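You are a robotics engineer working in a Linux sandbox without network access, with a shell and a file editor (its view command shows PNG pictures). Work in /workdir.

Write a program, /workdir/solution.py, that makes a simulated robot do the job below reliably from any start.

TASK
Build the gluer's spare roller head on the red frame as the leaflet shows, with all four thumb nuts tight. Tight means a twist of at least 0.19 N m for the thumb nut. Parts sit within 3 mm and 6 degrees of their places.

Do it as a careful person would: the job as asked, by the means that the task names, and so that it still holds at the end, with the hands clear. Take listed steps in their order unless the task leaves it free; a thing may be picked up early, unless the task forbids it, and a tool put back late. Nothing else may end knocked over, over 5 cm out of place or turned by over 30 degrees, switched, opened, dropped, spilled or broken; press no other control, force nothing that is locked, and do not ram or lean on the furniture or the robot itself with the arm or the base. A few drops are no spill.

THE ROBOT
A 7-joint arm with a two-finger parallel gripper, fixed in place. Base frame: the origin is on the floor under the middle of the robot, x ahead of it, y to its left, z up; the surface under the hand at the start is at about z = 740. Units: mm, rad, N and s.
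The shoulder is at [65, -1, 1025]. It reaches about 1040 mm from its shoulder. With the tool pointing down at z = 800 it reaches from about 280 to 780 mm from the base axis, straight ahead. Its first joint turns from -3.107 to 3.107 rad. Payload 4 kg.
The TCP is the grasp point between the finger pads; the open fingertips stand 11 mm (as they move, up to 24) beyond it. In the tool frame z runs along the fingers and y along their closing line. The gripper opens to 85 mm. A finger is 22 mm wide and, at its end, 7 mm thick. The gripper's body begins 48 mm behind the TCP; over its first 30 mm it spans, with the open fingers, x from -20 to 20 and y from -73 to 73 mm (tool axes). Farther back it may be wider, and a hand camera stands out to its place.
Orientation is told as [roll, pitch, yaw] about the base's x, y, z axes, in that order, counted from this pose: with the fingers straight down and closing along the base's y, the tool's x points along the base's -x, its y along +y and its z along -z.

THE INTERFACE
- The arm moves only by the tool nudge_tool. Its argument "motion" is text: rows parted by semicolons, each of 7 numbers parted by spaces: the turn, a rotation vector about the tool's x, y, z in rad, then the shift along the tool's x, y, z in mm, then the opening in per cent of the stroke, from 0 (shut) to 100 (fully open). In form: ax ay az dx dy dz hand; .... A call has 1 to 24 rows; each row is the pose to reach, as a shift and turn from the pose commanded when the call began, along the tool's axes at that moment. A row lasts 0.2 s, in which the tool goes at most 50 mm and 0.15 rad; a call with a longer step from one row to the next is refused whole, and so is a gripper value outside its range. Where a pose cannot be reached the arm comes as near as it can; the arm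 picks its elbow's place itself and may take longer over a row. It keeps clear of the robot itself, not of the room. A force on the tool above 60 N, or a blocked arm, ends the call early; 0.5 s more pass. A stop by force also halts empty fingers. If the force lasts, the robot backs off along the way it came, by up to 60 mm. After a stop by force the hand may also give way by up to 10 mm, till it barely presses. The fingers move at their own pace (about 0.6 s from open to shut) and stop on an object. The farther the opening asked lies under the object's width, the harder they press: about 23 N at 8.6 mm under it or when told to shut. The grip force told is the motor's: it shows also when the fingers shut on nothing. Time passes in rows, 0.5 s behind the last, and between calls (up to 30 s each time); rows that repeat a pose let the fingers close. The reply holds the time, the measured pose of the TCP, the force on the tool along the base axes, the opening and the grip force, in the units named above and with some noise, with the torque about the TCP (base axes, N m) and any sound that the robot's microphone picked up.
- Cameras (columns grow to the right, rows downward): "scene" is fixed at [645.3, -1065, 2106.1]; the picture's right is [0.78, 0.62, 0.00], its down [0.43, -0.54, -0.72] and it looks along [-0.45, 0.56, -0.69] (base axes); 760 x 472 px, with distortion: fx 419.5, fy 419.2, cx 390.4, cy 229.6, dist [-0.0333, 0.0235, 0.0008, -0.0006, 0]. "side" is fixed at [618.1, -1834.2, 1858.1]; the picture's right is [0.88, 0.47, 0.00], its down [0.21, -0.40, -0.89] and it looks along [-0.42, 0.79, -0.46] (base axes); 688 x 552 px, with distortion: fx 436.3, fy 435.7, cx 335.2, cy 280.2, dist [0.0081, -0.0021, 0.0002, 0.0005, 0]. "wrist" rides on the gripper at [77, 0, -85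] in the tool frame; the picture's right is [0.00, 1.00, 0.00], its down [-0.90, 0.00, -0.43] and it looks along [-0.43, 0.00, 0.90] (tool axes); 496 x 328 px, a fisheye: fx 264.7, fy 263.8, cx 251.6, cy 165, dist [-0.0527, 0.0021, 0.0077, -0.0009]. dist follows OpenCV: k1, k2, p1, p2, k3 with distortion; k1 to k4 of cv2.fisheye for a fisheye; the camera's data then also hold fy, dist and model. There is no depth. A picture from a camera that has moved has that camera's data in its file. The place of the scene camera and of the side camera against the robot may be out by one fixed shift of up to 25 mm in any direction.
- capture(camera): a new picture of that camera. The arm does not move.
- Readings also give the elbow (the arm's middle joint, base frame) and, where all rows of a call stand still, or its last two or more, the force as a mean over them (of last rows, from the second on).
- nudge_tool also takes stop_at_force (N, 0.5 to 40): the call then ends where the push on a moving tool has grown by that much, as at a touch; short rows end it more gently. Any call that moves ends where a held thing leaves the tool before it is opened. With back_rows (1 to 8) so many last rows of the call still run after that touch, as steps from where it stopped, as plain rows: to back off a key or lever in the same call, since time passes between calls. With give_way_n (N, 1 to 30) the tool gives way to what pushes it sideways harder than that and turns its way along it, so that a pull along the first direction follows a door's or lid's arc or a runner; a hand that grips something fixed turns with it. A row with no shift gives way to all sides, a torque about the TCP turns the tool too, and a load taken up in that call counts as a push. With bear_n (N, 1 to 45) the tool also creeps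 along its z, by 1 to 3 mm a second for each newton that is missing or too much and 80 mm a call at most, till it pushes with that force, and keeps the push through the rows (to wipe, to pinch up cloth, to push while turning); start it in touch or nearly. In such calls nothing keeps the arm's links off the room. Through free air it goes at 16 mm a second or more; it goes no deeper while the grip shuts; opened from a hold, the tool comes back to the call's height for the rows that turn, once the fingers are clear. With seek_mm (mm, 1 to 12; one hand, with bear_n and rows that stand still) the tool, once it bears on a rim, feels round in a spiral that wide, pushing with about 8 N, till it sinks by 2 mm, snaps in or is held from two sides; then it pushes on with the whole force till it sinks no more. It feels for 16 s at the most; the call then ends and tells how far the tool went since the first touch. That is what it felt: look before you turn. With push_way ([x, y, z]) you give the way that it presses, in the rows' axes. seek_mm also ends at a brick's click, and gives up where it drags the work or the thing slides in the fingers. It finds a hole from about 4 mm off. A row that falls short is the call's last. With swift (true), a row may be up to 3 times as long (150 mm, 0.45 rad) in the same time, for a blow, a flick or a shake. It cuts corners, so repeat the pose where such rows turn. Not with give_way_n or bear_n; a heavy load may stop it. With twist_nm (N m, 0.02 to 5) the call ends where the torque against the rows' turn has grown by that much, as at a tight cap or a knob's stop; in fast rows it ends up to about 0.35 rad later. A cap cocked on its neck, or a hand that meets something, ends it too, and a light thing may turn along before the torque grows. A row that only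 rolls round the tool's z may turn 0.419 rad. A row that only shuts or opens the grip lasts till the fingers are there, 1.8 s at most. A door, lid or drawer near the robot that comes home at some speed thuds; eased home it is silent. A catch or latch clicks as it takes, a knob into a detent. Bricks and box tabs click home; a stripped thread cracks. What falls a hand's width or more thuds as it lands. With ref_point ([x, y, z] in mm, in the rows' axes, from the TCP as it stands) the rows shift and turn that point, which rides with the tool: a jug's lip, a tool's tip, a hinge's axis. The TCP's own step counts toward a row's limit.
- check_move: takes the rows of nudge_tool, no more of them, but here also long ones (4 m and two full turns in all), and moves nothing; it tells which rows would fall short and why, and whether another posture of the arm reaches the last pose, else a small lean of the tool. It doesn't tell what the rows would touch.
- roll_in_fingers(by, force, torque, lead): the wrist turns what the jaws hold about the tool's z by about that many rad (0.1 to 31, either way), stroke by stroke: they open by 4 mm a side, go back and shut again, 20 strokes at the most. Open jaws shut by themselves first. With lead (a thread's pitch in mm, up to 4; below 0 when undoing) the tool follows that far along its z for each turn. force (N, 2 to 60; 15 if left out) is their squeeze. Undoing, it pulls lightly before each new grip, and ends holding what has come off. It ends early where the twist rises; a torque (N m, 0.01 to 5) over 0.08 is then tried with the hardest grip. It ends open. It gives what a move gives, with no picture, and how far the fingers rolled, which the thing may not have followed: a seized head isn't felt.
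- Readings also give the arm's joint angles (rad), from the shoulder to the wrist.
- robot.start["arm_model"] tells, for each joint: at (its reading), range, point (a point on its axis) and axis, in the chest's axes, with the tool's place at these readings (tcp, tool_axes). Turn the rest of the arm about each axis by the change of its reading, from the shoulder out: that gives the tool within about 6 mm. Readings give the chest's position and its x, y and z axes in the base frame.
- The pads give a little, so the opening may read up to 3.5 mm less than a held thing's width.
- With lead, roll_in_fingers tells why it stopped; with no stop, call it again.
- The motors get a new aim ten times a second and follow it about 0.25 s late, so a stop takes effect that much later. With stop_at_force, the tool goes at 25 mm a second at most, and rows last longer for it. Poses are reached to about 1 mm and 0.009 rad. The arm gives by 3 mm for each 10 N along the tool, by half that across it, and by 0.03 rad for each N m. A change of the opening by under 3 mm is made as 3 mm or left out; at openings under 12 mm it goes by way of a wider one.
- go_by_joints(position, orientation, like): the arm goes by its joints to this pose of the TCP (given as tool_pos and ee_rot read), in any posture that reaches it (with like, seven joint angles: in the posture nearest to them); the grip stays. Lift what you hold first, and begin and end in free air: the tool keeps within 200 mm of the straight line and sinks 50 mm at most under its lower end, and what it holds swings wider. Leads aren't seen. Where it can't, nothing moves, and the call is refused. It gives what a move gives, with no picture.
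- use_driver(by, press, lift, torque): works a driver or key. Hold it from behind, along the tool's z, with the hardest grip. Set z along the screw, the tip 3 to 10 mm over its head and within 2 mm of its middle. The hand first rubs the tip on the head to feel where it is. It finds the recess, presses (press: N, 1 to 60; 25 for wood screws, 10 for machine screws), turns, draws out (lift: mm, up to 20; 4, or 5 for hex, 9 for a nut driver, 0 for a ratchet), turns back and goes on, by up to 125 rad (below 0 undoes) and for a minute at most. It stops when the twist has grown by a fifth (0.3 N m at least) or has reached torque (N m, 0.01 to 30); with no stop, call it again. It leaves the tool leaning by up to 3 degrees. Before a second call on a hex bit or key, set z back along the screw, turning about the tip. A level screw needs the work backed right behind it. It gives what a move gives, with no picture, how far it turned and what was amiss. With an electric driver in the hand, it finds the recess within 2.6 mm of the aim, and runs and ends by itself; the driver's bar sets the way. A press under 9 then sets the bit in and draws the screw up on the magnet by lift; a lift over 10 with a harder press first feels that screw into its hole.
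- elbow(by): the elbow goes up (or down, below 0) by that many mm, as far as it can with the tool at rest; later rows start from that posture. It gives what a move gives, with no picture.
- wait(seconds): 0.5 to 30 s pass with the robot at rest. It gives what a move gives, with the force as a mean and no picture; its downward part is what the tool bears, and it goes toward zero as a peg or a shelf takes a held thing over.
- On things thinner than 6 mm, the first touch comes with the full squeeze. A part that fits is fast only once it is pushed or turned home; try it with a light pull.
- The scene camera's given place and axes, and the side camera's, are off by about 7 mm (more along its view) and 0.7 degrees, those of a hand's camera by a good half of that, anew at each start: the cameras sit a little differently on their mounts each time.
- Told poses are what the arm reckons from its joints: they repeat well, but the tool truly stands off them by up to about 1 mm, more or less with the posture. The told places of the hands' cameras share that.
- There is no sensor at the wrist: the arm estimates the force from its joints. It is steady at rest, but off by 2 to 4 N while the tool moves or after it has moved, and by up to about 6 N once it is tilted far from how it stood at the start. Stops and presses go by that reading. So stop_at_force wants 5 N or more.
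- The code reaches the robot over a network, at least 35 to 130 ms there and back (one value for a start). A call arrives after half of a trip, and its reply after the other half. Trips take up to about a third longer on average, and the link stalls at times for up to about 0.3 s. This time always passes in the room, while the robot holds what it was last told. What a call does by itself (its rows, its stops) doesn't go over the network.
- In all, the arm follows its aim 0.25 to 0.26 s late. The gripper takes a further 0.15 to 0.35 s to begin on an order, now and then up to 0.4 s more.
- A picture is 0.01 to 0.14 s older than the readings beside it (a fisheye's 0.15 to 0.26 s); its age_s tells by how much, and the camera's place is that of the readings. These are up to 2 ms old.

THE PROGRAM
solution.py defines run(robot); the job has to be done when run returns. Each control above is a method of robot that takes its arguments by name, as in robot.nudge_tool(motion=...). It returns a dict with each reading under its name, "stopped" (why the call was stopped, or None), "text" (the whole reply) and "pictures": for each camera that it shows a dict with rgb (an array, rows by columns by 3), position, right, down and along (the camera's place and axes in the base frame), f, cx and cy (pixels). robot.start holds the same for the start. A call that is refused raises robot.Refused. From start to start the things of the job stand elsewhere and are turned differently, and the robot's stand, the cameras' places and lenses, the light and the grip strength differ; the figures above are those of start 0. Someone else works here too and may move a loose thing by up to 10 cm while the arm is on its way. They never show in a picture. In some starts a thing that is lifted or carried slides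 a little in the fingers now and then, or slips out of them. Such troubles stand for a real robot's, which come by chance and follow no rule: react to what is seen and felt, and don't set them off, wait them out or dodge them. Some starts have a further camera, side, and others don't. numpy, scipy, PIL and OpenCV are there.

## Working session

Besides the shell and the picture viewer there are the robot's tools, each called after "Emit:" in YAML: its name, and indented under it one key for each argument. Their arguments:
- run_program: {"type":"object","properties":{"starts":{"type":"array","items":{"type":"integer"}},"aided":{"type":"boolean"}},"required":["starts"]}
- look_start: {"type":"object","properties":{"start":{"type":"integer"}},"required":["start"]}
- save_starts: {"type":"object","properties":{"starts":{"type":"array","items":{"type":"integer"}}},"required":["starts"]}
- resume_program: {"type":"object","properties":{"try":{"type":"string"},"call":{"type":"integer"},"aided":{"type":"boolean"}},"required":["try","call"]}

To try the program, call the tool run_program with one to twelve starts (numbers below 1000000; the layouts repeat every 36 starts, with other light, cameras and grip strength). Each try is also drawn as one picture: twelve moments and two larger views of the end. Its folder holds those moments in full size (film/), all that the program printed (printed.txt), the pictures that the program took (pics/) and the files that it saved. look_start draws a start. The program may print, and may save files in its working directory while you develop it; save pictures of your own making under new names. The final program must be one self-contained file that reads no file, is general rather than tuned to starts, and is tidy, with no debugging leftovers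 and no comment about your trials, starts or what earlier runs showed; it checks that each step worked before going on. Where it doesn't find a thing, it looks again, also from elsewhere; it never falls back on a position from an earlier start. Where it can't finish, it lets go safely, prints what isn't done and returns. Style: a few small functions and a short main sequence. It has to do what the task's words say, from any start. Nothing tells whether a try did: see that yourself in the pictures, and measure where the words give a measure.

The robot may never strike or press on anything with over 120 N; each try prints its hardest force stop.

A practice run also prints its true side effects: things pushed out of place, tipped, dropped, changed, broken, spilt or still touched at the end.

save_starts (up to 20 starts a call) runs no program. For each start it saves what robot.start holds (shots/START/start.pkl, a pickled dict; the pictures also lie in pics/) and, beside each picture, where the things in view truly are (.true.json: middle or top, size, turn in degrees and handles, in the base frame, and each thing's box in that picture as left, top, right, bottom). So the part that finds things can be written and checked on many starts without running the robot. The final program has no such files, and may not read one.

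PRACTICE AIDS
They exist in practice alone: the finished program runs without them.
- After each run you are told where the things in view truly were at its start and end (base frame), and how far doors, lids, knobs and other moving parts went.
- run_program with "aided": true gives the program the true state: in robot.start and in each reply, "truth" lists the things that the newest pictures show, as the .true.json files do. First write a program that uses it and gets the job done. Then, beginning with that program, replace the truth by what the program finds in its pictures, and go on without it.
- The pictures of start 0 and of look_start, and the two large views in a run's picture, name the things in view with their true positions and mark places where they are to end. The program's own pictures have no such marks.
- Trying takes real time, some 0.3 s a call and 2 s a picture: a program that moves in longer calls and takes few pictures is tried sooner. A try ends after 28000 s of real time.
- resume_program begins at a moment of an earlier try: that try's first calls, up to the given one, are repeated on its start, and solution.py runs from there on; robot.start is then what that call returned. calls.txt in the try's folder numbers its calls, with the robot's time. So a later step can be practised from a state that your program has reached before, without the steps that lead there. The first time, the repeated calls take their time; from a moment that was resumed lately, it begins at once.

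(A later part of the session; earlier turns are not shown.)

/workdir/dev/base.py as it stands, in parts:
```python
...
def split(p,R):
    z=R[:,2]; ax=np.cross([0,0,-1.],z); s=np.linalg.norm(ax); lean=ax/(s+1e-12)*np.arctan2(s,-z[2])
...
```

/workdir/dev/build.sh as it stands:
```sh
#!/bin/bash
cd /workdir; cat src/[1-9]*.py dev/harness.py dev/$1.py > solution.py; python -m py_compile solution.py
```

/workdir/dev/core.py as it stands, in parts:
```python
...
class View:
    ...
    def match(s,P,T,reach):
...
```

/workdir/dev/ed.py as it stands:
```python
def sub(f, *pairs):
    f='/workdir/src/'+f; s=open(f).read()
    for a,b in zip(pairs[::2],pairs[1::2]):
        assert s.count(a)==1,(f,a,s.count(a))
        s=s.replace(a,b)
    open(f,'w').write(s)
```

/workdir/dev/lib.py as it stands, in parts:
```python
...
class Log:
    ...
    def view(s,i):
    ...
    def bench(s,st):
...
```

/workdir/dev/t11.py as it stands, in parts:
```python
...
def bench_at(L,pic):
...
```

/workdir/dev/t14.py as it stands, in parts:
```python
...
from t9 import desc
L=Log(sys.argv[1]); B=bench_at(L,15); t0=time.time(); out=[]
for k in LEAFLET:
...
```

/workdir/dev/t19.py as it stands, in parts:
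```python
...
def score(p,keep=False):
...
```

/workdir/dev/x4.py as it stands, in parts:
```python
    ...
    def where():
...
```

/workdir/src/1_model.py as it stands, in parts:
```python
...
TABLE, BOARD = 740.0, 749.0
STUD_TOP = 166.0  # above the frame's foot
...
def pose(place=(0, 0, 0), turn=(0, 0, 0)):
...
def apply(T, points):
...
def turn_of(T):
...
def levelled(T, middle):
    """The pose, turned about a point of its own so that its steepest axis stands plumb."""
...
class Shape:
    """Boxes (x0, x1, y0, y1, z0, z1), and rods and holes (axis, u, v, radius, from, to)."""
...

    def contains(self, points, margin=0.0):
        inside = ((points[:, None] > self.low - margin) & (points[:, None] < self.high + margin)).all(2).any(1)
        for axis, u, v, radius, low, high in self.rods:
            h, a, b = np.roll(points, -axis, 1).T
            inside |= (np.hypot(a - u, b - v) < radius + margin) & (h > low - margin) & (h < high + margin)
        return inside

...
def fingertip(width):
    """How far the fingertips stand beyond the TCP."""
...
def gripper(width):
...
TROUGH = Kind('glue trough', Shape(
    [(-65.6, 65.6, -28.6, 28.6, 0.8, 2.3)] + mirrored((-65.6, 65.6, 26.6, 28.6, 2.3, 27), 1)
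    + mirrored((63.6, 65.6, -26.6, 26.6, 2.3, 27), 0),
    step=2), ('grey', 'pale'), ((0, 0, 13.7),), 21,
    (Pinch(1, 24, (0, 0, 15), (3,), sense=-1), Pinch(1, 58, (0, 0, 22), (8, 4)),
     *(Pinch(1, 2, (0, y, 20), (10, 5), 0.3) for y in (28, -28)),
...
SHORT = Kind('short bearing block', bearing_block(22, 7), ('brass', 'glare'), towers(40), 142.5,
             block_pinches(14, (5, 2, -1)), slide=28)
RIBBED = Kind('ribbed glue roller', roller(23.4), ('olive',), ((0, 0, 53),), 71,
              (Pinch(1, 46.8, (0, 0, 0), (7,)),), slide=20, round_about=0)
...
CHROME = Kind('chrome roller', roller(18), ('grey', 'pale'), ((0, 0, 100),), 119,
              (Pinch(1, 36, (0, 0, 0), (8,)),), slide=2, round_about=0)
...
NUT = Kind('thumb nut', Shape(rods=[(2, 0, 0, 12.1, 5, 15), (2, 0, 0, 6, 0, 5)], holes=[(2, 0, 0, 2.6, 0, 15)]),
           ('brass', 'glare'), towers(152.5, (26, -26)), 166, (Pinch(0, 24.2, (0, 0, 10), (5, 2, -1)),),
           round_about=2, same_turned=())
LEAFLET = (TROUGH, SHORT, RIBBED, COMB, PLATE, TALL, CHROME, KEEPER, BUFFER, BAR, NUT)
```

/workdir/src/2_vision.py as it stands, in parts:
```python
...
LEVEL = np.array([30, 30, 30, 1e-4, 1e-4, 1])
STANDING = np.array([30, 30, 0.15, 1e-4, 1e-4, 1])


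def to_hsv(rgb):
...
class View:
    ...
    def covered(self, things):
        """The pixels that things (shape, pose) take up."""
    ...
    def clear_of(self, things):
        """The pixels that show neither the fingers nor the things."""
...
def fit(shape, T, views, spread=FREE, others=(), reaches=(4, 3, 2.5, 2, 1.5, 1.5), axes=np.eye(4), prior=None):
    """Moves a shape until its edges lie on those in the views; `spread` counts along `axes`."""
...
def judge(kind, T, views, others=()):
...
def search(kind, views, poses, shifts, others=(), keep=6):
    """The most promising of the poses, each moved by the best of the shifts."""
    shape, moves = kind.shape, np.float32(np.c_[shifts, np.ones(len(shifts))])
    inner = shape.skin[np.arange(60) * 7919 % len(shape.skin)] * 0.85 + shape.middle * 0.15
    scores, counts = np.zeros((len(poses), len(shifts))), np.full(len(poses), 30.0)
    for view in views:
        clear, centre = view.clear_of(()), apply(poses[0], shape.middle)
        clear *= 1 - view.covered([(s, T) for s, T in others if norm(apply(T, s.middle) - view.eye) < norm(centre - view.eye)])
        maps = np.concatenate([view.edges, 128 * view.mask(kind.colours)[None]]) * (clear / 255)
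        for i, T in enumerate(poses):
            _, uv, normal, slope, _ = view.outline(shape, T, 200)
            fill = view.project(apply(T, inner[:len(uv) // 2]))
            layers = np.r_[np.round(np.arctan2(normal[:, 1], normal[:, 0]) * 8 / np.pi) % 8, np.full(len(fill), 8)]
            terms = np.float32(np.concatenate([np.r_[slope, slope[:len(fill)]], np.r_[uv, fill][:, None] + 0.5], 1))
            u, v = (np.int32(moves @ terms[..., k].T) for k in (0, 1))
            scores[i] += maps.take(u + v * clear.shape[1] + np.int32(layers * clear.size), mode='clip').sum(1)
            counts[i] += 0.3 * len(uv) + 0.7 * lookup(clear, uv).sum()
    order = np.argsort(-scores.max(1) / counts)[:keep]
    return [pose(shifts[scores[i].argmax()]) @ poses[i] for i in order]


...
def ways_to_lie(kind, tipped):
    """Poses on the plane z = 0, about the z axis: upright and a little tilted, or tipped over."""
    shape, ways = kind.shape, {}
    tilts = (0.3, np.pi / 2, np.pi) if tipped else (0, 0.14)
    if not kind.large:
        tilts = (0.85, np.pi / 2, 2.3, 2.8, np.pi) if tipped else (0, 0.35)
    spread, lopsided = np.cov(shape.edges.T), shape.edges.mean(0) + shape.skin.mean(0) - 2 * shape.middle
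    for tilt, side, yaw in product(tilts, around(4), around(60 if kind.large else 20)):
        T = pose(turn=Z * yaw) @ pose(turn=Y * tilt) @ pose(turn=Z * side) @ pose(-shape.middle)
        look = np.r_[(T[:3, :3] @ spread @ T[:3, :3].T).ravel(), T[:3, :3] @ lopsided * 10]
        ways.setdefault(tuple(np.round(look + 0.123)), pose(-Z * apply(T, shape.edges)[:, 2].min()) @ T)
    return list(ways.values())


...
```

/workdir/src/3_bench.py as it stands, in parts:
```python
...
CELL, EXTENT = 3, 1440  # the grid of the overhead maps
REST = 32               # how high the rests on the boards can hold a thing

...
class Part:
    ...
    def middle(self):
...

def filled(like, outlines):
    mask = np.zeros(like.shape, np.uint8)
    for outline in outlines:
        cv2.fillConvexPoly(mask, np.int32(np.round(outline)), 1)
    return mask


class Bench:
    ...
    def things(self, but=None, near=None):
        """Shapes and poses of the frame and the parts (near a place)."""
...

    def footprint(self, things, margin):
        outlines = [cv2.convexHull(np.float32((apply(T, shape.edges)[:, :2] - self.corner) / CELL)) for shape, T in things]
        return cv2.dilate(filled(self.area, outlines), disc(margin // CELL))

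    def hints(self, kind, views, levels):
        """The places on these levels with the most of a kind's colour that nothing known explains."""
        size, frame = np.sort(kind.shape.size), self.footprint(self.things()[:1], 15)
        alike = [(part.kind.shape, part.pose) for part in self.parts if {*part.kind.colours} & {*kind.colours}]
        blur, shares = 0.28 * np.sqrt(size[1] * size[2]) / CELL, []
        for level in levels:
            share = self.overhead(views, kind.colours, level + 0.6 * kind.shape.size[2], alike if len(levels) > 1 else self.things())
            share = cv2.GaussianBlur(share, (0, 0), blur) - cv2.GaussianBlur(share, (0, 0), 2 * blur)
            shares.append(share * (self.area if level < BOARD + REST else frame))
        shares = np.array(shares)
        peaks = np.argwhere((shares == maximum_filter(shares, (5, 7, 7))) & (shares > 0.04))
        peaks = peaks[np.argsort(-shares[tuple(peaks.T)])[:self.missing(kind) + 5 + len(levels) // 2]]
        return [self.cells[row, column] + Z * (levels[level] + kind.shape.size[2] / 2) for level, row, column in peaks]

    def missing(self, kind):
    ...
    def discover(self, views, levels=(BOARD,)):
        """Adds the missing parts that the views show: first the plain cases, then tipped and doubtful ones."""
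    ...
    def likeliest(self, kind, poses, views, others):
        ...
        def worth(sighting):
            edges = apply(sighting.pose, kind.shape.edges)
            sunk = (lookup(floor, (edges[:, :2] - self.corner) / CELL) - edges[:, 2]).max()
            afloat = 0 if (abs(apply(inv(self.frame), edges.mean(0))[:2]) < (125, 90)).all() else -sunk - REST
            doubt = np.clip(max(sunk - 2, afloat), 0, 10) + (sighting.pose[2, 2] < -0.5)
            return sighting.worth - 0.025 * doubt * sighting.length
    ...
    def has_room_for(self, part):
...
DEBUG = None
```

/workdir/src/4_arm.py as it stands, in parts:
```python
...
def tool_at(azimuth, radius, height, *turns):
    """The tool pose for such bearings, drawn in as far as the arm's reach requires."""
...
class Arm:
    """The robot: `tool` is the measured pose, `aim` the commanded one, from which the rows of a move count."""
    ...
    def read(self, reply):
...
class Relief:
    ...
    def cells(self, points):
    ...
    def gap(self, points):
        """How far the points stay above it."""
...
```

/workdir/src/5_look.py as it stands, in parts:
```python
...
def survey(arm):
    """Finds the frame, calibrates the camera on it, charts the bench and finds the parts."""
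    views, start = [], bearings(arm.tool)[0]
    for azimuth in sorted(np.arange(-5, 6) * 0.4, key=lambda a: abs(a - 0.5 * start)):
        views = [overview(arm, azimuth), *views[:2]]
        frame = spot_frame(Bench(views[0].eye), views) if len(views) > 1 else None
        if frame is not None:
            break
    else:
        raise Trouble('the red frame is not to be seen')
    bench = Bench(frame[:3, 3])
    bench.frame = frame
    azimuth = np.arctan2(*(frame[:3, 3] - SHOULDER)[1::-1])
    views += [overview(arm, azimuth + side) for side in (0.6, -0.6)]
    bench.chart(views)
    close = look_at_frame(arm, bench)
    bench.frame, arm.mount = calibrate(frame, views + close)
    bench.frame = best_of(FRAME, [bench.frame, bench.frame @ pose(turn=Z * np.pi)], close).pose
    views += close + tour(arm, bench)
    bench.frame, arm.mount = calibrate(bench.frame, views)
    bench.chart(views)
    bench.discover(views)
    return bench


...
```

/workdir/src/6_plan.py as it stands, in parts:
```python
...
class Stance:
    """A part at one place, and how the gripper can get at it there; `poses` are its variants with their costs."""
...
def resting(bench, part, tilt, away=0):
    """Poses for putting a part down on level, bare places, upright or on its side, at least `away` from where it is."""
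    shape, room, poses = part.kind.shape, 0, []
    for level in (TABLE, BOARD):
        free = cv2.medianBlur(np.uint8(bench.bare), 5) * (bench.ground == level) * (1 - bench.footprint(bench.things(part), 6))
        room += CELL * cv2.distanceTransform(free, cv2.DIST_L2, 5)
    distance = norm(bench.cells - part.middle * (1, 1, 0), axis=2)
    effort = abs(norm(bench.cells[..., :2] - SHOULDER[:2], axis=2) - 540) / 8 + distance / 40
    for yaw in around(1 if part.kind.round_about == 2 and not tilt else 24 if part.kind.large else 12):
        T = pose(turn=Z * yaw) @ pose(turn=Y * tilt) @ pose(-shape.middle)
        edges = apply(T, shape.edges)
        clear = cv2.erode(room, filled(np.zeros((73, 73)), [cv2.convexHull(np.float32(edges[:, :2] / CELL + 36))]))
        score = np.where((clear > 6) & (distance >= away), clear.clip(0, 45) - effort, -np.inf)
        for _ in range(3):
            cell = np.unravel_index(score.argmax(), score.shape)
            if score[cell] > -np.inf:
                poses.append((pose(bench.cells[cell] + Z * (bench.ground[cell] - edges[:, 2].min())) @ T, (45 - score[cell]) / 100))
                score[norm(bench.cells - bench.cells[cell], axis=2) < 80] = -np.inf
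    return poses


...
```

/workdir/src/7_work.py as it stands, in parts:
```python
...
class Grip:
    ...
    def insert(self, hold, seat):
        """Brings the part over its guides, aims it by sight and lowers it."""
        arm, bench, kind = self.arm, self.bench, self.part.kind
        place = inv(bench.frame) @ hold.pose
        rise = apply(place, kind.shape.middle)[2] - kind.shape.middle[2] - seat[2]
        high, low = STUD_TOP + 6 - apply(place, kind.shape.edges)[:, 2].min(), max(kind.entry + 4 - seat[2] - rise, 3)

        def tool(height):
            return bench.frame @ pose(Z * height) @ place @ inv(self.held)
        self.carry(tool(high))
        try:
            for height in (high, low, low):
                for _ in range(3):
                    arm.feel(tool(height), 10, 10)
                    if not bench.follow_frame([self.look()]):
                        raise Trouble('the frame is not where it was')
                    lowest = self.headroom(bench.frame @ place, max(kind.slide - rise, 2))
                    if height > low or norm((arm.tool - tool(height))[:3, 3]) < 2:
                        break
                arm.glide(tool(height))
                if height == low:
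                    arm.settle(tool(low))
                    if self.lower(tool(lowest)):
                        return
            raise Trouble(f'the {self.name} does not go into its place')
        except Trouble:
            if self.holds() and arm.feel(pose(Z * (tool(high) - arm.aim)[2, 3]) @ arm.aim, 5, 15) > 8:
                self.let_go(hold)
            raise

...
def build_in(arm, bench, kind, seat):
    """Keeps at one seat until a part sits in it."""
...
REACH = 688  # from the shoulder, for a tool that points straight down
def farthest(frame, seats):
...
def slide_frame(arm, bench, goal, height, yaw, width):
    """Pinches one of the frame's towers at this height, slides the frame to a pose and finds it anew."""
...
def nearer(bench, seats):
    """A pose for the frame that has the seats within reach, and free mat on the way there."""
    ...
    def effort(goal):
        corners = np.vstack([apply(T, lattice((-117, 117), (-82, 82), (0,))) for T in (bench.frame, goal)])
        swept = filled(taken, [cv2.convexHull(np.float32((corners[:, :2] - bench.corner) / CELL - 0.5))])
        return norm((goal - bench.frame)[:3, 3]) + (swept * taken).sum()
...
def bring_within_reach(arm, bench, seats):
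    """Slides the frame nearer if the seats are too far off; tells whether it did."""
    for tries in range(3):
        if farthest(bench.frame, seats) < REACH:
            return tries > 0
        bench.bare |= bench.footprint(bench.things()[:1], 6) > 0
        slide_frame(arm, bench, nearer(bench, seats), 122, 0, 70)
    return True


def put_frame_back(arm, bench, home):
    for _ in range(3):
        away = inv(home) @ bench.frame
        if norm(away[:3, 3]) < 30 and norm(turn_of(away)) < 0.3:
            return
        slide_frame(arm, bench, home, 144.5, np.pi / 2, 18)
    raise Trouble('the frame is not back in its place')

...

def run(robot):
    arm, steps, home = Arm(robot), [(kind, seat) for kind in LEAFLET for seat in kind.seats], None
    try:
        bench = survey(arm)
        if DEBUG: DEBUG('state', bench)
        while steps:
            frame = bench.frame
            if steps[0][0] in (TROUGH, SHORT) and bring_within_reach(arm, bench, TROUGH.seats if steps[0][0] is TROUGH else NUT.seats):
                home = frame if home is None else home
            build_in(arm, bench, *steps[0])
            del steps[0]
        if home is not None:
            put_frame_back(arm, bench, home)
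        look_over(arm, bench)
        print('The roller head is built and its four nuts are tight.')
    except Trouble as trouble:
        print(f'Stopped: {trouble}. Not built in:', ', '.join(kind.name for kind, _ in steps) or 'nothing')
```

```bash
cd /workdir && for f in runs/028_*/log.txt; do awk -v f=$f '/==/{k=$3" "$4} /check shift/{ if ($6>1) print f, k, $0; if (prev) print "   next:", $0; prev=($6>1)}' $f; done | cut -c1-150
```

```text
runs/028_start10/log.txt glue trough p27 check shift 4.3 tilt 4.5 [ 0.2 -0.4  4.3] e0.64 l2848
   next: p29 check shift 0.5 tilt 0.3 [-0.5 -0.1 -0.1] e0.58 l2700
runs/028_start11/log.txt glue trough p33 check shift 3.7 tilt 2.2 [1.1 0.2 3.5] e0.67 l2894
   next: p35 check shift 0.4 tilt 0.0 [-0.  -0.4  0.1] e0.71 l2849
runs/028_start13/log.txt glue trough p27 check shift 2.0 tilt 1.8 [0.2 0.9 1.8] e0.73 l2872
runs/028_start13/log.txt glue trough p29 check shift 3.6 tilt 6.6 [-0.6  0.6  3.5] e0.73 l3003
   next: p29 check shift 3.6 tilt 6.6 [-0.6  0.6  3.5] e0.73 l3003
   next: p31 check shift 0.4 tilt 0.0 [ 0.1 -0.3 -0.3] e0.68 l2888
runs/028_start19/log.txt glue trough p27 check shift 3.2 tilt 3.0 [1.2 0.2 3. ] e0.74 l2883
   next: p29 check shift 0.6 tilt 0.1 [-0.3  0.2  0.5] e0.72 l2868
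runs/028_start19/log.txt keeper block p106 check shift 1.1 tilt 5.2 [ 0.9 -0.7 -0.2] e0.58 l476
   next: p111 check shift 1.0 tilt 0.3 [ 0.6 -0.3 -0.7] e0.54 l484
runs/028_start3/log.txt glue trough p33 check shift 3.2 tilt 3.3 [0.6 0.1 3.1] e0.71 l2922
runs/028_start3/log.txt glue trough p35 check shift 1.5 tilt 2.9 [-0.3 -1.   1.1] e0.68 l2862
   next: p35 check shift 1.5 tilt 2.9 [-0.3 -1.   1.1] e0.68 l2862
   next: p42 check shift 0.5 tilt 0.3 [0.1 0.5 0.2] e0.56 l750
runs/028_start7/log.txt bridge bar p140 check shift 1.2 tilt 11.8 [-0.8  0.7 -0.5] e0.63 l678
   next: p145 check shift 1.0 tilt 0.3 [0.1 1.  0.1] e0.58 l774
```

```bash
cd /workdir && python - <<'E'
import sys; sys.path.insert(0,'dev')
from ed import sub
sub('3_bench.py',
'''    def footprint(self, things, margin):''',
'''    def chart_rests(self):
        """Adds the rests that the rollers lie on, since they stay behind."""
        for part in self.parts:
            if part.kind in (RIBBED, CHROME) and abs(part.middle[2] - BOARD - 26) < 4:
                T = pose((*part.middle[:2], BOARD), Z * np.arctan2(part.pose[1, 0], part.pose[0, 0]))
                rests = self.footprint([(REST, T @ pose(X * end)) for end in (85, -85)], 0)
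                self.ground = np.maximum(self.ground, rests * (BOARD + REST.size[2]))

    def footprint(self, things, margin):''',
'REST = 32               # how high the rests on the boards can hold a thing','PERCH = 32              # how high the rests on the boards can hold a thing',
'BOARD + REST else','BOARD + PERCH else','-sunk - REST','-sunk - PERCH')
sub('1_model.py',"LEAFLET = (","REST = Shape([(-5, 5, -13, 13, 0, 28)])\nLEAFLET = (")
sub('5_look.py',"""    bench.discover(views)
    return bench""","""    bench.discover(views)
    bench.chart_rests()
    return bench""")
E
grep -n "REST" src/*.py dev/*.py | grep -v "^dev/rs" | cut -c1-160; cat dev/lib.py | head -40
```

```text
src/1_model.py:301:REST = Shape([(-5, 5, -13, 13, 0, 28)])
src/3_bench.py:119:                rests = self.footprint([(REST, T @ pose(X * end)) for end in (85, -85)], 0)
src/3_bench.py:120:                self.ground = np.maximum(self.ground, rests * (BOARD + REST.size[2]))
src/4_arm.py:183:        heights = cv2.resize(np.float32(bench.ground), (EXTENT, EXTENT), interpolation=cv2.INTER_NEAREST)
import os
os.environ['OMP_NUM_THREADS']=os.environ['OPENBLAS_NUM_THREADS']='1'
import glob,pickle,time,os,sys
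sys.path.insert(0,'/workdir/dev')
for f in sorted(glob.glob('/workdir/src/[1-9]*.py')): exec(compile(open(f).read(),f,'exec'))
from show import sheet
def draw(v,things,sc=1.,box=None,others=()):
    im=np.ascontiguousarray(v.lens['rgb'][:,:,::-1]); x0=y0=0
    U=[v.visible(s,T,others)[1] for s,T in things]
    if box:
        c=v.project(apply(things[0][1],things[0][0].middle)); x0,y0=np.clip(c-box,0,[496-2*box,328-2*box]).astype(int); im=im[y0:y0+2*box,x0:x0+2*box]
    im=cv2.resize(im,None,fx=sc,fy=sc,interpolation=cv2.INTER_CUBIC)
    for uv in U:
        for q in ((uv-[x0,y0]+.5)*sc-.5): cv2.circle(im,tuple(int(x) for x in q*8),5 if sc<2 else 7,(255,255,0),-1,cv2.LINE_AA,3)
    return im
def survey_views(s,mount=np.eye(4)):
    A=pickle.load(open(f'/workdir/runs/007_start{s}/views.pkl','rb')); g=white_balance(A[0])
    return A,[View(p,p['width'],g,mount) for p in A[:13]]
STARTS=(0,1,3,4,5,11,12,14,15,16,17,19)
KINDS={k.name:k for k in LEAFLET}
class Log:
    def __init__(s,run):
        s.d=pickle.load(open(glob.glob(f'/workdir/runs/{run}/log.pkl')[0],'rb')); s.notes=s.d['notes']; s.c={}
    def view(s,i):
        if i not in s.c:
            p=dict(s.d['pics'][i]); p['rgb']=cv2.imdecode(p['png'],1); s.c[i]=View(p,p['width'],s.d['gains'],s.d['mount']); s.c[i].index=i
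        return s.c[i]
    def bench(s,st):
        B=Bench(st[0][:3,3]); B.frame=st[0]; B.parts=[Part(KINDS[n],T,seat) for n,T,seat in st[1]]; return B
```

```bash
cd /workdir && sed -i 's/^L=Log(sys.argv\[1\]); B=bench_at(L,15); t0/L=Log(sys.argv[1]); B=bench_at(L,15)\nif len(sys.argv)>2: g=B.ground.copy(); B.chart_rests(); print("rest cells",(B.ground!=g).sum())\nt0/' dev/t14.py && cd dev && nproc && for s in 0 2 3 7 10 11 13 14 18 19; do (python t14.py 028_start$s > /tmp/a_$s.txt 2>&1; python t14.py 028_start$s r > /tmp/b_$s.txt 2>&1) & done; wait; for s in 0 2 3 7 10 11 13 14 18 19; do diff /tmp/a_$s.txt /tmp/b_$s.txt | grep '^[<>]' | cut -c1-200; done
```

```text
2
```

```bash
cat /tmp/a_0.txt /tmp/b_0.txt | cut -c1-250; cd /workdir; python dev/t14.py 028_start0 r 2>&1 | tail -8 | cut -c1-200
```

```text
Traceback (most recent call last):
  File "/workdir/dev/t14.py", line 4, in <module>
    L=Log(sys.argv[1]); B=bench_at(L,15)
                          ~~~~~~~~^^^^^^
  File "/workdir/dev/t11.py", line 3, in bench_at
    st=[n for n in L.notes if n[1]=='state' and n[0]<=pic][-1][2]; B=L.bench(st)
       ~~~~~~~~~~~~~~~~~~~~~~~~~~~~~~~~~~~~~~~~~~~~~~~~~~~^^^^
IndexError: list index out of range
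Traceback (most recent call last):
  File "/workdir/dev/t14.py", line 4, in <module>
    L=Log(sys.argv[1]); B=bench_at(L,15)
                          ~~~~~~~~^^^^^^
  File "/workdir/dev/t11.py", line 3, in bench_at
    st=[n for n in L.notes if n[1]=='state' and n[0]<=pic][-1][2]; B=L.bench(st)
       ~~~~~~~~~~~~~~~~~~~~~~~~~~~~~~~~~~~~~~~~~~~~~~~~~~~^^^^
IndexError: list index out of range
Traceback (most recent call last):
  File "/workdir/dev/t14.py", line 4, in <module>
    L=Log(sys.argv[1]); B=bench_at(L,15)
                          ~~~~~~~~^^^^^^
  File "/workdir/dev/t11.py", line 3, in bench_at
    st=[n for n in L.notes if n[1]=='state' and n[0]<=pic][-1][2]; B=L.bench(st)
       ~~~~~~~~~~~~~~~~~~~~~~~~~~~~~~~~~~~~~~~~~~~~~~~~~~~^^^^
IndexError: list index out of range
```

```bash
cd /workdir; sed -i "s/B=bench_at(L,15)/B=bench_at(L,[n for n in L.notes if n[1]=='state'][0][0])/" dev/t14.py; for s in 0 2 3 7 10 11 13 14 18 19; do python dev/t14.py 028_start$s > /tmp/a_$s.txt 2>&1 & python dev/t14.py 028_start$s r > /tmp/b_$s.txt 2>&1; wait; diff /tmp/a_$s.txt /tmp/b_$s.txt | grep '^[<>]' | cut -c1-200; done
```

```text
> rest cells 160
<   17s
>   18s
> rest cells 160
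> rest cells 85
> rest cells 155
> rest cells 166
> rest cells 157
> rest cells 154
> rest cells 159
> rest cells 153
> rest cells 83
```

```bash
cd /workdir; cat > dev/t40.py <<'E'
from t11 import *
for s in (0,2,3,7,10,11,13,14,18,19):
    L=Log(f'028_start{s}'); B=bench_at(L,[n for n in L.notes if n[1]=='state'][0][0])
    ins={}
    for n in L.notes:
        if n[1]=='inspect' and n[2] not in ins: ins[n[2]]=n[3]
    print(s,[(np.round(p.middle,1), np.round(ins[p.kind.name][:3,3],1)) for p in B.parts if p.kind in (RIBBED,CHROME)])
E
python dev/t40.py | sed 's/array//g'
```

```text
0 [(([245.3, 493. , 774.6]), ([245.3, 493.2, 774.3])), (([663. ,  75.6, 775.3]), ([662.8,  75.1, 774.9]))]
2 [(([521.1, 275.9, 775.2]), ([521.3, 275.7, 774.8])), (([ 521.3, -314.6,  775.4]), ([ 521.4, -314.8,  774.7]))]
3 [(([268.5, 705.6, 774.9]), ([268.4, 705.7, 774.5])), (([661.3, 287. , 769.8]), ([663. , 286.9, 775. ]))]
7 [(([280.2, 457.7, 775.5]), ([280.3, 457.5, 774.7])), (([697.4,  39.7, 775.3]), ([697.3,  39.9, 774.9]))]
10 [(([209.7, 599.2, 774.4]), ([210.1, 599.1, 774.7])), (([626. , 187. , 774.8]), ([625.5, 186.5, 775.9]))]
11 [(([280.3, 528.5, 774.5]), ([279.9, 528.4, 774.7])), (([698.3, 111.2, 774. ]), ([697.2, 111.4, 774.5]))]
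13 [(([209.1, 600.7, 775.4]), ([209.1, 600.1, 774.4])), (([636.1, 178.3, 775.3]), ([636.1, 178.3, 775. ]))]
14 [(([249.5, 508.6, 776.7]), ([248.9, 508. , 774.9])), (([663.4,  74.6, 775.4]), ([662.9,  74.8, 775.1]))]
18 [(([289.8, 541.3, 774.7]), ([290.2, 541.2, 774.5])), (([694.6, 123.4, 775.7]), ([694.6, 123.4, 774.6]))]
19 [(([245.6, 633.8, 774.7]), ([245.4, 633.8, 774.6])), (([662.9, 212.9, 767.1]), ([662.8, 216.7, 774.9]))]
```

```bash
cd /workdir && python - <<'E'
import sys; sys.path.insert(0,'dev')
from ed import sub
sub('3_bench.py'," and abs(part.middle[2] - BOARD - 26) < 4:",":")
E
cat > dev/final.sh <<'E'
#!/bin/bash
# the tidy build
cd /workdir; cat src/[1-9]*.py | grep -v 'if DEBUG: ' | grep -v '^DEBUG = None' > ${1:-solution.py}; python -m py_compile ${1:-solution.py}
E
chmod +x dev/final.sh; dev/final.sh /tmp/final.py; cat > dev/unused.py <<'E'
import ast,sys,collections
src=open(sys.argv[1]).read(); t=ast.parse(src)
loads=collections.Counter(n.id for n in ast.walk(t) if isinstance(n,ast.Name) and isinstance(n.ctx,ast.Load))
attrs=collections.Counter(n.attr for n in ast.walk(t) if isinstance(n,ast.Attribute) and isinstance(n.ctx,ast.Load))
for n in ast.walk(t):
    if isinstance(n,(ast.FunctionDef,ast.ClassDef)) and not loads[n.name] and not attrs[n.name] and not n.name.startswith('__'): print('unused def',n.name)
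    if isinstance(n,ast.Attribute) and isinstance(n.ctx,ast.Store) and not attrs[n.attr]: print('unused attr',n.attr,n.lineno)
    if isinstance(n,ast.FunctionDef):
        L={m.id for m in ast.walk(n) if isinstance(m,ast.Name) and isinstance(m.ctx,ast.Load)}
        for m in ast.walk(n):
            if isinstance(m,ast.Name) and isinstance(m.ctx,ast.Store) and m.id not in L and m.id!='_': print('unused local',n.name,m.id)
        for a in n.args.args:
            if a.arg not in L and a.arg!='self': print('unused arg',n.name,a.arg)
        if n.end_lineno-n.lineno>26: print('long',n.name,n.end_lineno-n.lineno)
for n in t.body:
    if isinstance(n,ast.Assign):
        for m in ast.walk(n):
            if isinstance(m,ast.Name) and isinstance(m.ctx,ast.Store) and not loads[m.id]: print('unused global',m.id)
    if isinstance(n,(ast.Import,ast.ImportFrom)):
        for a in n.names:
            if not loads[a.asname or a.name]: print('unused import',a.name)
print('long lines',[(i+1,len(l)) for i,l in enumerate(src.split('\n')) if len(l)>120])
E
python dev/unused.py /tmp/final.py; wc /tmp/final.py
```

```text
unused def run
long insert 28
long lines [(180, 121), (553, 121), (564, 127), (607, 125), (656, 123), (718, 128), (730, 123), (739, 133), (778, 128), (839, 121), (958, 125), (965, 121), (1011, 126), (1109, 121), (1156, 124), (1157, 121), (1189, 122), (1227, 131), (1238, 123), (1244, 137), (1253, 127), (1265, 132), (1692, 129), (1703, 135)]
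 1712 10928 83803 /tmp/final.py
```

```bash
cd /workdir && awk 'length>120 && !/if DEBUG: /{print FILENAME":"FNR": "$0}' src/*.py
```

```text
src/1_model.py:180:               (-20, 20, max(half - 5, 9), half + 25, -66, tip - 38), (-14, 14, half + 9, 63 + width / 7, -100, tip - 48)]
src/2_vision.py:251:     level = judge(kind, fit(kind.shape, levelled(sighting.pose, kind.shape.middle), views, LEVEL, others), views, others)
src/2_vision.py:262:         clear *= 1 - view.covered([(s, T) for s, T in others if norm(apply(T, s.middle) - view.eye) < norm(centre - view.eye)])
src/2_vision.py:305:     moves += [middle @ pose(turn=axis * by) @ inv(middle) for axis, by in product((X, Y, Z), (-1.57, -0.4, 0.4, 1.57, 3.14))]
src/3_bench.py:48:         self.cells = np.dstack([*np.meshgrid(self.corner[0] + steps, self.corner[1] + steps), np.zeros((len(steps),) * 2)])
src/3_bench.py:111:         self.ground = np.where(boards, BOARD, TABLE) + np.minimum(270, 2.5 * CELL * cv2.distanceTransform(tall, cv2.DIST_L2, 3))
src/3_bench.py:123:         outlines = [cv2.convexHull(np.float32((apply(T, shape.edges)[:, :2] - self.corner) / CELL)) for shape, T in things]
src/3_bench.py:132:             share = self.overhead(views, kind.colours, level + 0.6 * kind.shape.size[2], alike if len(levels) > 1 else self.things())
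src/3_bench.py:172:                 if self.missing(kind) and sighting.merit > (0.38 if tipped else 0.55) + 0.1 * doubt and self.has_room_for(part):
src/4_arm.py:30:     return np.where(possible, lean ** 2 + 0.03 * abs(roll) + (length - 705).clip(0) / 100 + (0.3 - bend).clip(0), np.inf)
src/4_arm.py:152:         body = np.vstack([gripper(round(self.width)).skin[::5], gripper(round(opening)).skin[::5] if load is None else load])
src/4_arm.py:159:                 level = max(step[2] + 20 - relief.gap(apply(tool_at(*step), body)) for step in np.linspace(up, over, 30))
src/5_look.py:9:     """Tool poses from which the camera sees a point past the others, from different sides, about `slant` off the vertical."""
src/5_look.py:107:     """Brings the list of loose parts up to date: about a place, and farther afield while one of this kind is missing."""
src/6_plan.py:34:         for flip, swing, depth, shift in product((0, np.pi), swings if pinch.sense > 0 else (0,), pinch.depths, (0, 5, -5)):
src/6_plan.py:35:             tool = square @ pose(turn=Z * flip) @ pose(turn=Y * swing) @ pose((shift, 0, depth - fingertip(pinch.width)))
src/6_plan.py:67:         lifted = np.array([pose(Z * (ceiling - apply(T, kind.shape.edges)[:, 2].min())) for T in self.poses]) @ self.tools
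src/6_plan.py:105:     stance = Stance(kind, [(frame @ pose(seat + Z * rise), 0.1 * rise) for rise in rises], reliefs, (8, 3.5), TABLE + STUD_TOP + 8)
src/6_plan.py:116:         return [(part.pose @ flange @ pose(turn=axis * turn) @ inv(flange), 5 * abs(turn)) for turn in np.radians(degrees)]
src/6_plan.py:122:         apart = norm((stance.tools - tool)[..., :3, 3], axis=-1) / 6 + norm(np.cross(stance.tools[..., :3, 1], tool[:3, 1]), axis=-1) * 2
src/6_plan.py:131:         free = cv2.medianBlur(np.uint8(bench.bare), 5) * (bench.ground == level) * (1 - bench.footprint(bench.things(part), 6))
src/6_plan.py:143:                 poses.append((pose(bench.cells[cell] + Z * (bench.ground[cell] - edges[:, 2].min())) @ T, (45 - score[cell]) / 100))
src/7_work.py:412:         seen = judge(part.kind, fit(part.kind.shape, part.pose, views, (0.2, 0.2, 0.2, 1e-4, 1e-4, 1e-4), others), views, others)
src/7_work.py:425:             if steps[0][0] in (TROUGH, SHORT) and bring_within_reach(arm, bench, TROUGH.seats if steps[0][0] is TROUGH else NUT.seats):
```

```bash
cd /workdir && python - <<'E'
import glob,re
for f in sorted(glob.glob('runs/*/log.txt')):
    for l in open(f):
        m=re.match(r'p(\d+) frame \[([^\]]*)\]',l)
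        if m:
            v=[float(x) for x in m.group(2).split()]
            if abs(v[0])>4 or abs(v[1])>4: print(f,l.strip())
E
grep -h TROUBLE runs/028*/log.txt | cut -d' ' -f2- | sort | uniq -c | sort -rn
```

```text
      3 TROUBLE the green buffer is not in the fingers
      2 TROUBLE the thumb nut is not in the fingers
      2 TROUBLE the short bearing block is not in the fingers
      2 TROUBLE the keeper block is not in the fingers
      2 TROUBLE the fingers got no grip on the green buffer
      2 TROUBLE the bridge bar is not in the fingers
      1 TROUBLE the thumb nut has shifted too far in the fingers
      1 TROUBLE the short bearing block is not where it was
      1 TROUBLE the short bearing block has shifted too far in the fingers
      1 TROUBLE the keeper block is not where it was
      1 TROUBLE the green buffer is not where it was
      1 TROUBLE the glue trough is not in the fingers
      1 TROUBLE the fingers got no grip on the glue trough
```

```bash
cd /workdir && python - <<'E'
import sys; sys.path.insert(0,'dev')
from ed import sub
sub('1_model.py',
"""              (-20, 20, max(half - 5, 9), half + 25, -66, tip - 38), (-14, 14, half + 9, 63 + width / 7, -100, tip - 48)]""",
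"""              (-20, 20, max(half - 5, 9), half + 25, -66, tip - 38),
              (-14, 14, half + 9, 63 + width / 7, -100, tip - 48)]""",
'''    def contains(self, points, margin=0.0):''',
'''    def bottom(self, T):
        return apply(T, self.edges)[:, 2].min()

    def contains(self, points, margin=0.0):''')
sub('2_vision.py',
"""    level = judge(kind, fit(kind.shape, levelled(sighting.pose, kind.shape.middle), views, LEVEL, others), views, others)
""","""    level = fit(kind.shape, levelled(sighting.pose, kind.shape.middle), views, LEVEL, others)
    level = judge(kind, level, views, others)
""",
"""        clear, centre = view.clear_of(()), apply(poses[0], shape.middle)
        clear *= 1 - view.covered([(s, T) for s, T in others if norm(apply(T, s.middle) - view.eye) < norm(centre - view.eye)])
""","""        distance = norm(apply(poses[0], shape.middle) - view.eye)
        in_front = [(other, T) for other, T in others if norm(apply(T, other.middle) - view.eye) < distance]
        clear = view.clear_of(()) * (1 - view.covered(in_front))
""",
"pose(-Z * apply(T, shape.edges)[:, 2].min()) @ T","pose(-Z * shape.bottom(T)) @ T",
"""    moves += [middle @ pose(turn=axis * by) @ inv(middle) for axis, by in product((X, Y, Z), (-1.57, -0.4, 0.4, 1.57, 3.14))]
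""","""    moves += [middle @ pose(turn=axis * by) @ inv(middle)
              for axis, by in product((X, Y, Z), (-1.57, -0.4, 0.4, 1.57, 3.14))]
""")
sub('3_bench.py',
"""        self.cells = np.dstack([*np.meshgrid(self.corner[0] + steps, self.corner[1] + steps), np.zeros((len(steps),) * 2)])
        self.frame, self.parts = None, []
""","""        xs, ys = np.meshgrid(self.corner[0] + steps, self.corner[1] + steps)
        self.cells = np.dstack([xs, ys, 0 * xs])
        self.frame, self.parts = None, []
        self.home = None                     # where the frame stood, if it had to be slid nearer
""",
"""        self.ground = np.where(boards, BOARD, TABLE) + np.minimum(270, 2.5 * CELL * cv2.distanceTransform(tall, cv2.DIST_L2, 3))
""","""        heights = np.minimum(270, 2.5 * CELL * cv2.distanceTransform(tall, cv2.DIST_L2, 3))
        self.ground = np.where(boards, BOARD, TABLE) + heights
""",
"""        outlines = [cv2.convexHull(np.float32((apply(T, shape.edges)[:, :2] - self.corner) / CELL)) for shape, T in things]
""","""        outlines = [hull((apply(T, shape.edges)[:, :2] - self.corner) / CELL) for shape, T in things]
""",
'''def filled(like, outlines):''','''def hull(points):
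    return cv2.convexHull(np.float32(points))


def filled(like, outlines):''',
"""        alike = [(part.kind.shape, part.pose) for part in self.parts if {*part.kind.colours} & {*kind.colours}]
""","""        alike = [(part.kind.shape, part.pose) for part in self.parts if {*part.kind.colours} & {*kind.colours}]
        known = alike if len(levels) > 1 else self.things()
""","alike if len(levels) > 1 else self.things())\n            share = cv2","known)\n            share = cv2",
"""                if self.missing(kind) and sighting.merit > (0.38 if tipped else 0.55) + 0.1 * doubt and self.has_room_for(part):
""","""                least = (0.38 if tipped else 0.55) + 0.1 * doubt
                if self.missing(kind) and sighting.merit > least and self.has_room_for(part):
""")
sub('4_arm.py',
"""    return np.where(possible, lean ** 2 + 0.03 * abs(roll) + (length - 705).clip(0) / 100 + (0.3 - bend).clip(0), np.inf)
""","""    cost = lean ** 2 + 0.03 * abs(roll) + (length - 705).clip(0) / 100 + (0.3 - bend).clip(0)
    return np.where(possible, cost, np.inf)
""",
"""        body = np.vstack([gripper(round(self.width)).skin[::5], gripper(round(opening)).skin[::5] if load is None else load])
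""","""        body = gripper(round(self.width)).skin[::5]
        body = np.vstack([body, gripper(round(opening)).skin[::5] if load is None else load])
""",
"""                level = max(step[2] + 20 - relief.gap(apply(tool_at(*step), body)) for step in np.linspace(up, over, 30))
""","""                level = 20 + max(at[2] - relief.gap(apply(tool_at(*at), body)) for at in np.linspace(up, over, 30))
""")
sub('5_look.py',
'"""Tool poses from which the camera sees a point past the others, from different sides, about `slant` off the vertical."""',
'"""Tool poses that show a point past the others: from different sides, about `slant` off the vertical."""',
'"""Brings the list of loose parts up to date: about a place, and farther afield while one of this kind is missing."""',
'"""Updates the loose parts: about a place, and farther afield while one of this kind is missing."""')
sub('6_plan.py',
"""        for flip, swing, depth, shift in product((0, np.pi), swings if pinch.sense > 0 else (0,), pinch.depths, (0, 5, -5)):
            tool = square @ pose(turn=Z * flip) @ pose(turn=Y * swing) @ pose((shift, 0, depth - fingertip(pinch.width)))
""","""        ways = product((0, np.pi), swings if pinch.sense > 0 else (0,), pinch.depths, (0, 5, -5))
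        for flip, swing, depth, shift in ways:
            tool = square @ pose(turn=Z * flip) @ pose(turn=Y * swing)
            tool = tool @ pose((shift, 0, depth - fingertip(pinch.width)))
""",
"pose(Z * (ceiling - apply(T, kind.shape.edges)[:, 2].min()))","pose(Z * (ceiling - kind.shape.bottom(T)))",
"""    stance = Stance(kind, [(frame @ pose(seat + Z * rise), 0.1 * rise) for rise in rises], reliefs, (8, 3.5), TABLE + STUD_TOP + 8)
""","""    poses = [(frame @ pose(seat + Z * rise), 0.1 * rise) for rise in rises]
    stance = Stance(kind, poses, reliefs, (8, 3.5), TABLE + STUD_TOP + 8)
""",
"""        return [(part.pose @ flange @ pose(turn=axis * turn) @ inv(flange), 5 * abs(turn)) for turn in np.radians(degrees)]
""","""        return [(part.pose @ flange @ pose(turn=axis * by) @ inv(flange), 5 * abs(by)) for by in np.radians(degrees)]
""",
"""        apart = norm((stance.tools - tool)[..., :3, 3], axis=-1) / 6 + norm(np.cross(stance.tools[..., :3, 1], tool[:3, 1]), axis=-1) * 2
        stance.costs += np.exp(-apart)
""","""        shifted = norm((stance.tools - tool)[..., :3, 3], axis=-1)
        turned = norm(np.cross(stance.tools[..., :3, 1], tool[:3, 1]), axis=-1)
        stance.costs += np.exp(-shifted / 6 - 2 * turned)
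""",
"""    for level in (TABLE, BOARD):
        free = cv2.medianBlur(np.uint8(bench.bare), 5) * (bench.ground == level) * (1 - bench.footprint(bench.things(part), 6))
        room += CELL * cv2.distanceTransform(free, cv2.DIST_L2, 5)
""","""    free = cv2.medianBlur(np.uint8(bench.bare), 5) * (1 - bench.footprint(bench.things(part), 6))
    for level in (TABLE, BOARD):
        room += CELL * cv2.distanceTransform(free * (bench.ground == level), cv2.DIST_L2, 5)
""",
"""        edges = apply(T, shape.edges)
        clear = cv2.erode(room, filled(np.zeros((73, 73)), [cv2.convexHull(np.float32(edges[:, :2] / CELL + 36))]))
""","""        clear = cv2.erode(room, filled(np.zeros((73, 73)), [hull(apply(T, shape.edges)[:, :2] / CELL + 36)]))
""",
"""                poses.append((pose(bench.cells[cell] + Z * (bench.ground[cell] - edges[:, 2].min())) @ T, (45 - score[cell]) / 100))
""","""                place = bench.cells[cell] + Z * (bench.ground[cell] - shape.bottom(T))
                poses.append((pose(place) @ T, (45 - score[cell]) / 100))
""")
sub('7_work.py',
"STUD_TOP + 6 - apply(place, kind.shape.edges)[:, 2].min(), max","STUD_TOP + 6 - kind.shape.bottom(place), max",
"[cv2.convexHull(np.float32((corners[:, :2] - bench.corner) / CELL - 0.5))]","[hull((corners[:, :2] - bench.corner) / CELL - 0.5)]",
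'''    """Slides the frame nearer if the seats are too far off; tells whether it did."""
    for tries in range(3):
        if farthest(bench.frame, seats) < REACH:
            return tries > 0
        bench.bare |= bench.footprint(bench.things()[:1], 6) > 0
        slide_frame(arm, bench, nearer(bench, seats), 122, 0, 70)
    return True


def put_frame_back(arm, bench, home):
    for _ in range(3):
        away = inv(home) @ bench.frame
        if norm(away[:3, 3]) < 30 and norm(turn_of(away)) < 0.3:
            return
        slide_frame(arm, bench, home, 144.5, np.pi / 2, 18)
''','''    """Slides the frame nearer if the seats are too far off."""
    for _ in range(3):
        if farthest(bench.frame, seats) < REACH:
            return
        bench.home = bench.frame if bench.home is None else bench.home
        bench.bare |= bench.footprint(bench.things()[:1], 6) > 0
        slide_frame(arm, bench, nearer(bench, seats), 122, 0, 70)


def put_frame_back(arm, bench):
    for _ in range(4):
        away = np.eye(4) if bench.home is None else inv(bench.home) @ bench.frame
        if norm(away[:3, 3]) < 30 and norm(turn_of(away)) < 0.3:
            return
        slide_frame(arm, bench, bench.home, 144.5, np.pi / 2, 18)
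''',
"""        seen = judge(part.kind, fit(part.kind.shape, part.pose, views, (0.2, 0.2, 0.2, 1e-4, 1e-4, 1e-4), others), views, others)
""","""        seen = judge(part.kind, fit(part.kind.shape, part.pose, views, FIXED, others), views, others)
""",
'''def run(robot):
    arm, steps, home = Arm(robot), [(kind, seat) for kind in LEAFLET for seat in kind.seats], None
''','''# ---------------------------------------------------------------- the job

def run(robot):
    arm, steps = Arm(robot), [(kind, seat) for kind in LEAFLET for seat in kind.seats]
''',
"""            frame = bench.frame
            if steps[0][0] in (TROUGH, SHORT) and bring_within_reach(arm, bench, TROUGH.seats if steps[0][0] is TROUGH else NUT.seats):
                home = frame if home is None else home
            build_in(arm, bench, *steps[0])
            del steps[0]
        if home is not None:
            put_frame_back(arm, bench, home)
""","""            kind, seat = steps[0]
            if kind in (TROUGH, SHORT):
                bring_within_reach(arm, bench, kind.seats if kind is TROUGH else NUT.seats)
            build_in(arm, bench, kind, seat)
            del steps[0]
        put_frame_back(arm, bench)
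""")
sub('2_vision.py',"STANDING = np.array([30, 30, 0.15, 1e-4, 1e-4, 1])\n","STANDING = np.array([30, 30, 0.15, 1e-4, 1e-4, 1])\nFIXED = np.array([0.2, 0.2, 0.2, 1e-4, 1e-4, 1e-4])\n")
E
dev/final.sh /tmp/final.py; python dev/unused.py /tmp/final.py; for s in 3 7 19; do python dev/t14.py 028_start$s r > /tmp/c_$s.txt 2>&1; diff /tmp/c_$s.txt /tmp/b_$s.txt | cut -c1-200; done; python dev/t31.py 2>&1 | tail -5 | cut -c1-200
```

```text
unused def run
long insert 28
long lines []
1c1
< rest cells 160
---
> rest cells 85
3c3
<   9s
---
>   10s
3c3
<   9s
---
>   10s
1c1
< rest cells 156
---
> rest cells 83
3c3
<   17s
---
>   18s
Traceback (most recent call last):
  File "/workdir/dev/t31.py", line 4, in <module>
    run,pic,a,b=sys.argv[1],*map(int,sys.argv[2:5]); L=Log(run); B=bench_at(L,pic)
                ~~~~~~~~^^^
IndexError: list index out of range
```

```bash
cd /workdir && rm -rf runs/02[0-8]*/pics && cp -r src good/src_030 && dev/build.sh none && df -h . | tail -1
```

```text
/dev/vda        252G  3.4G   78G   5% /
```

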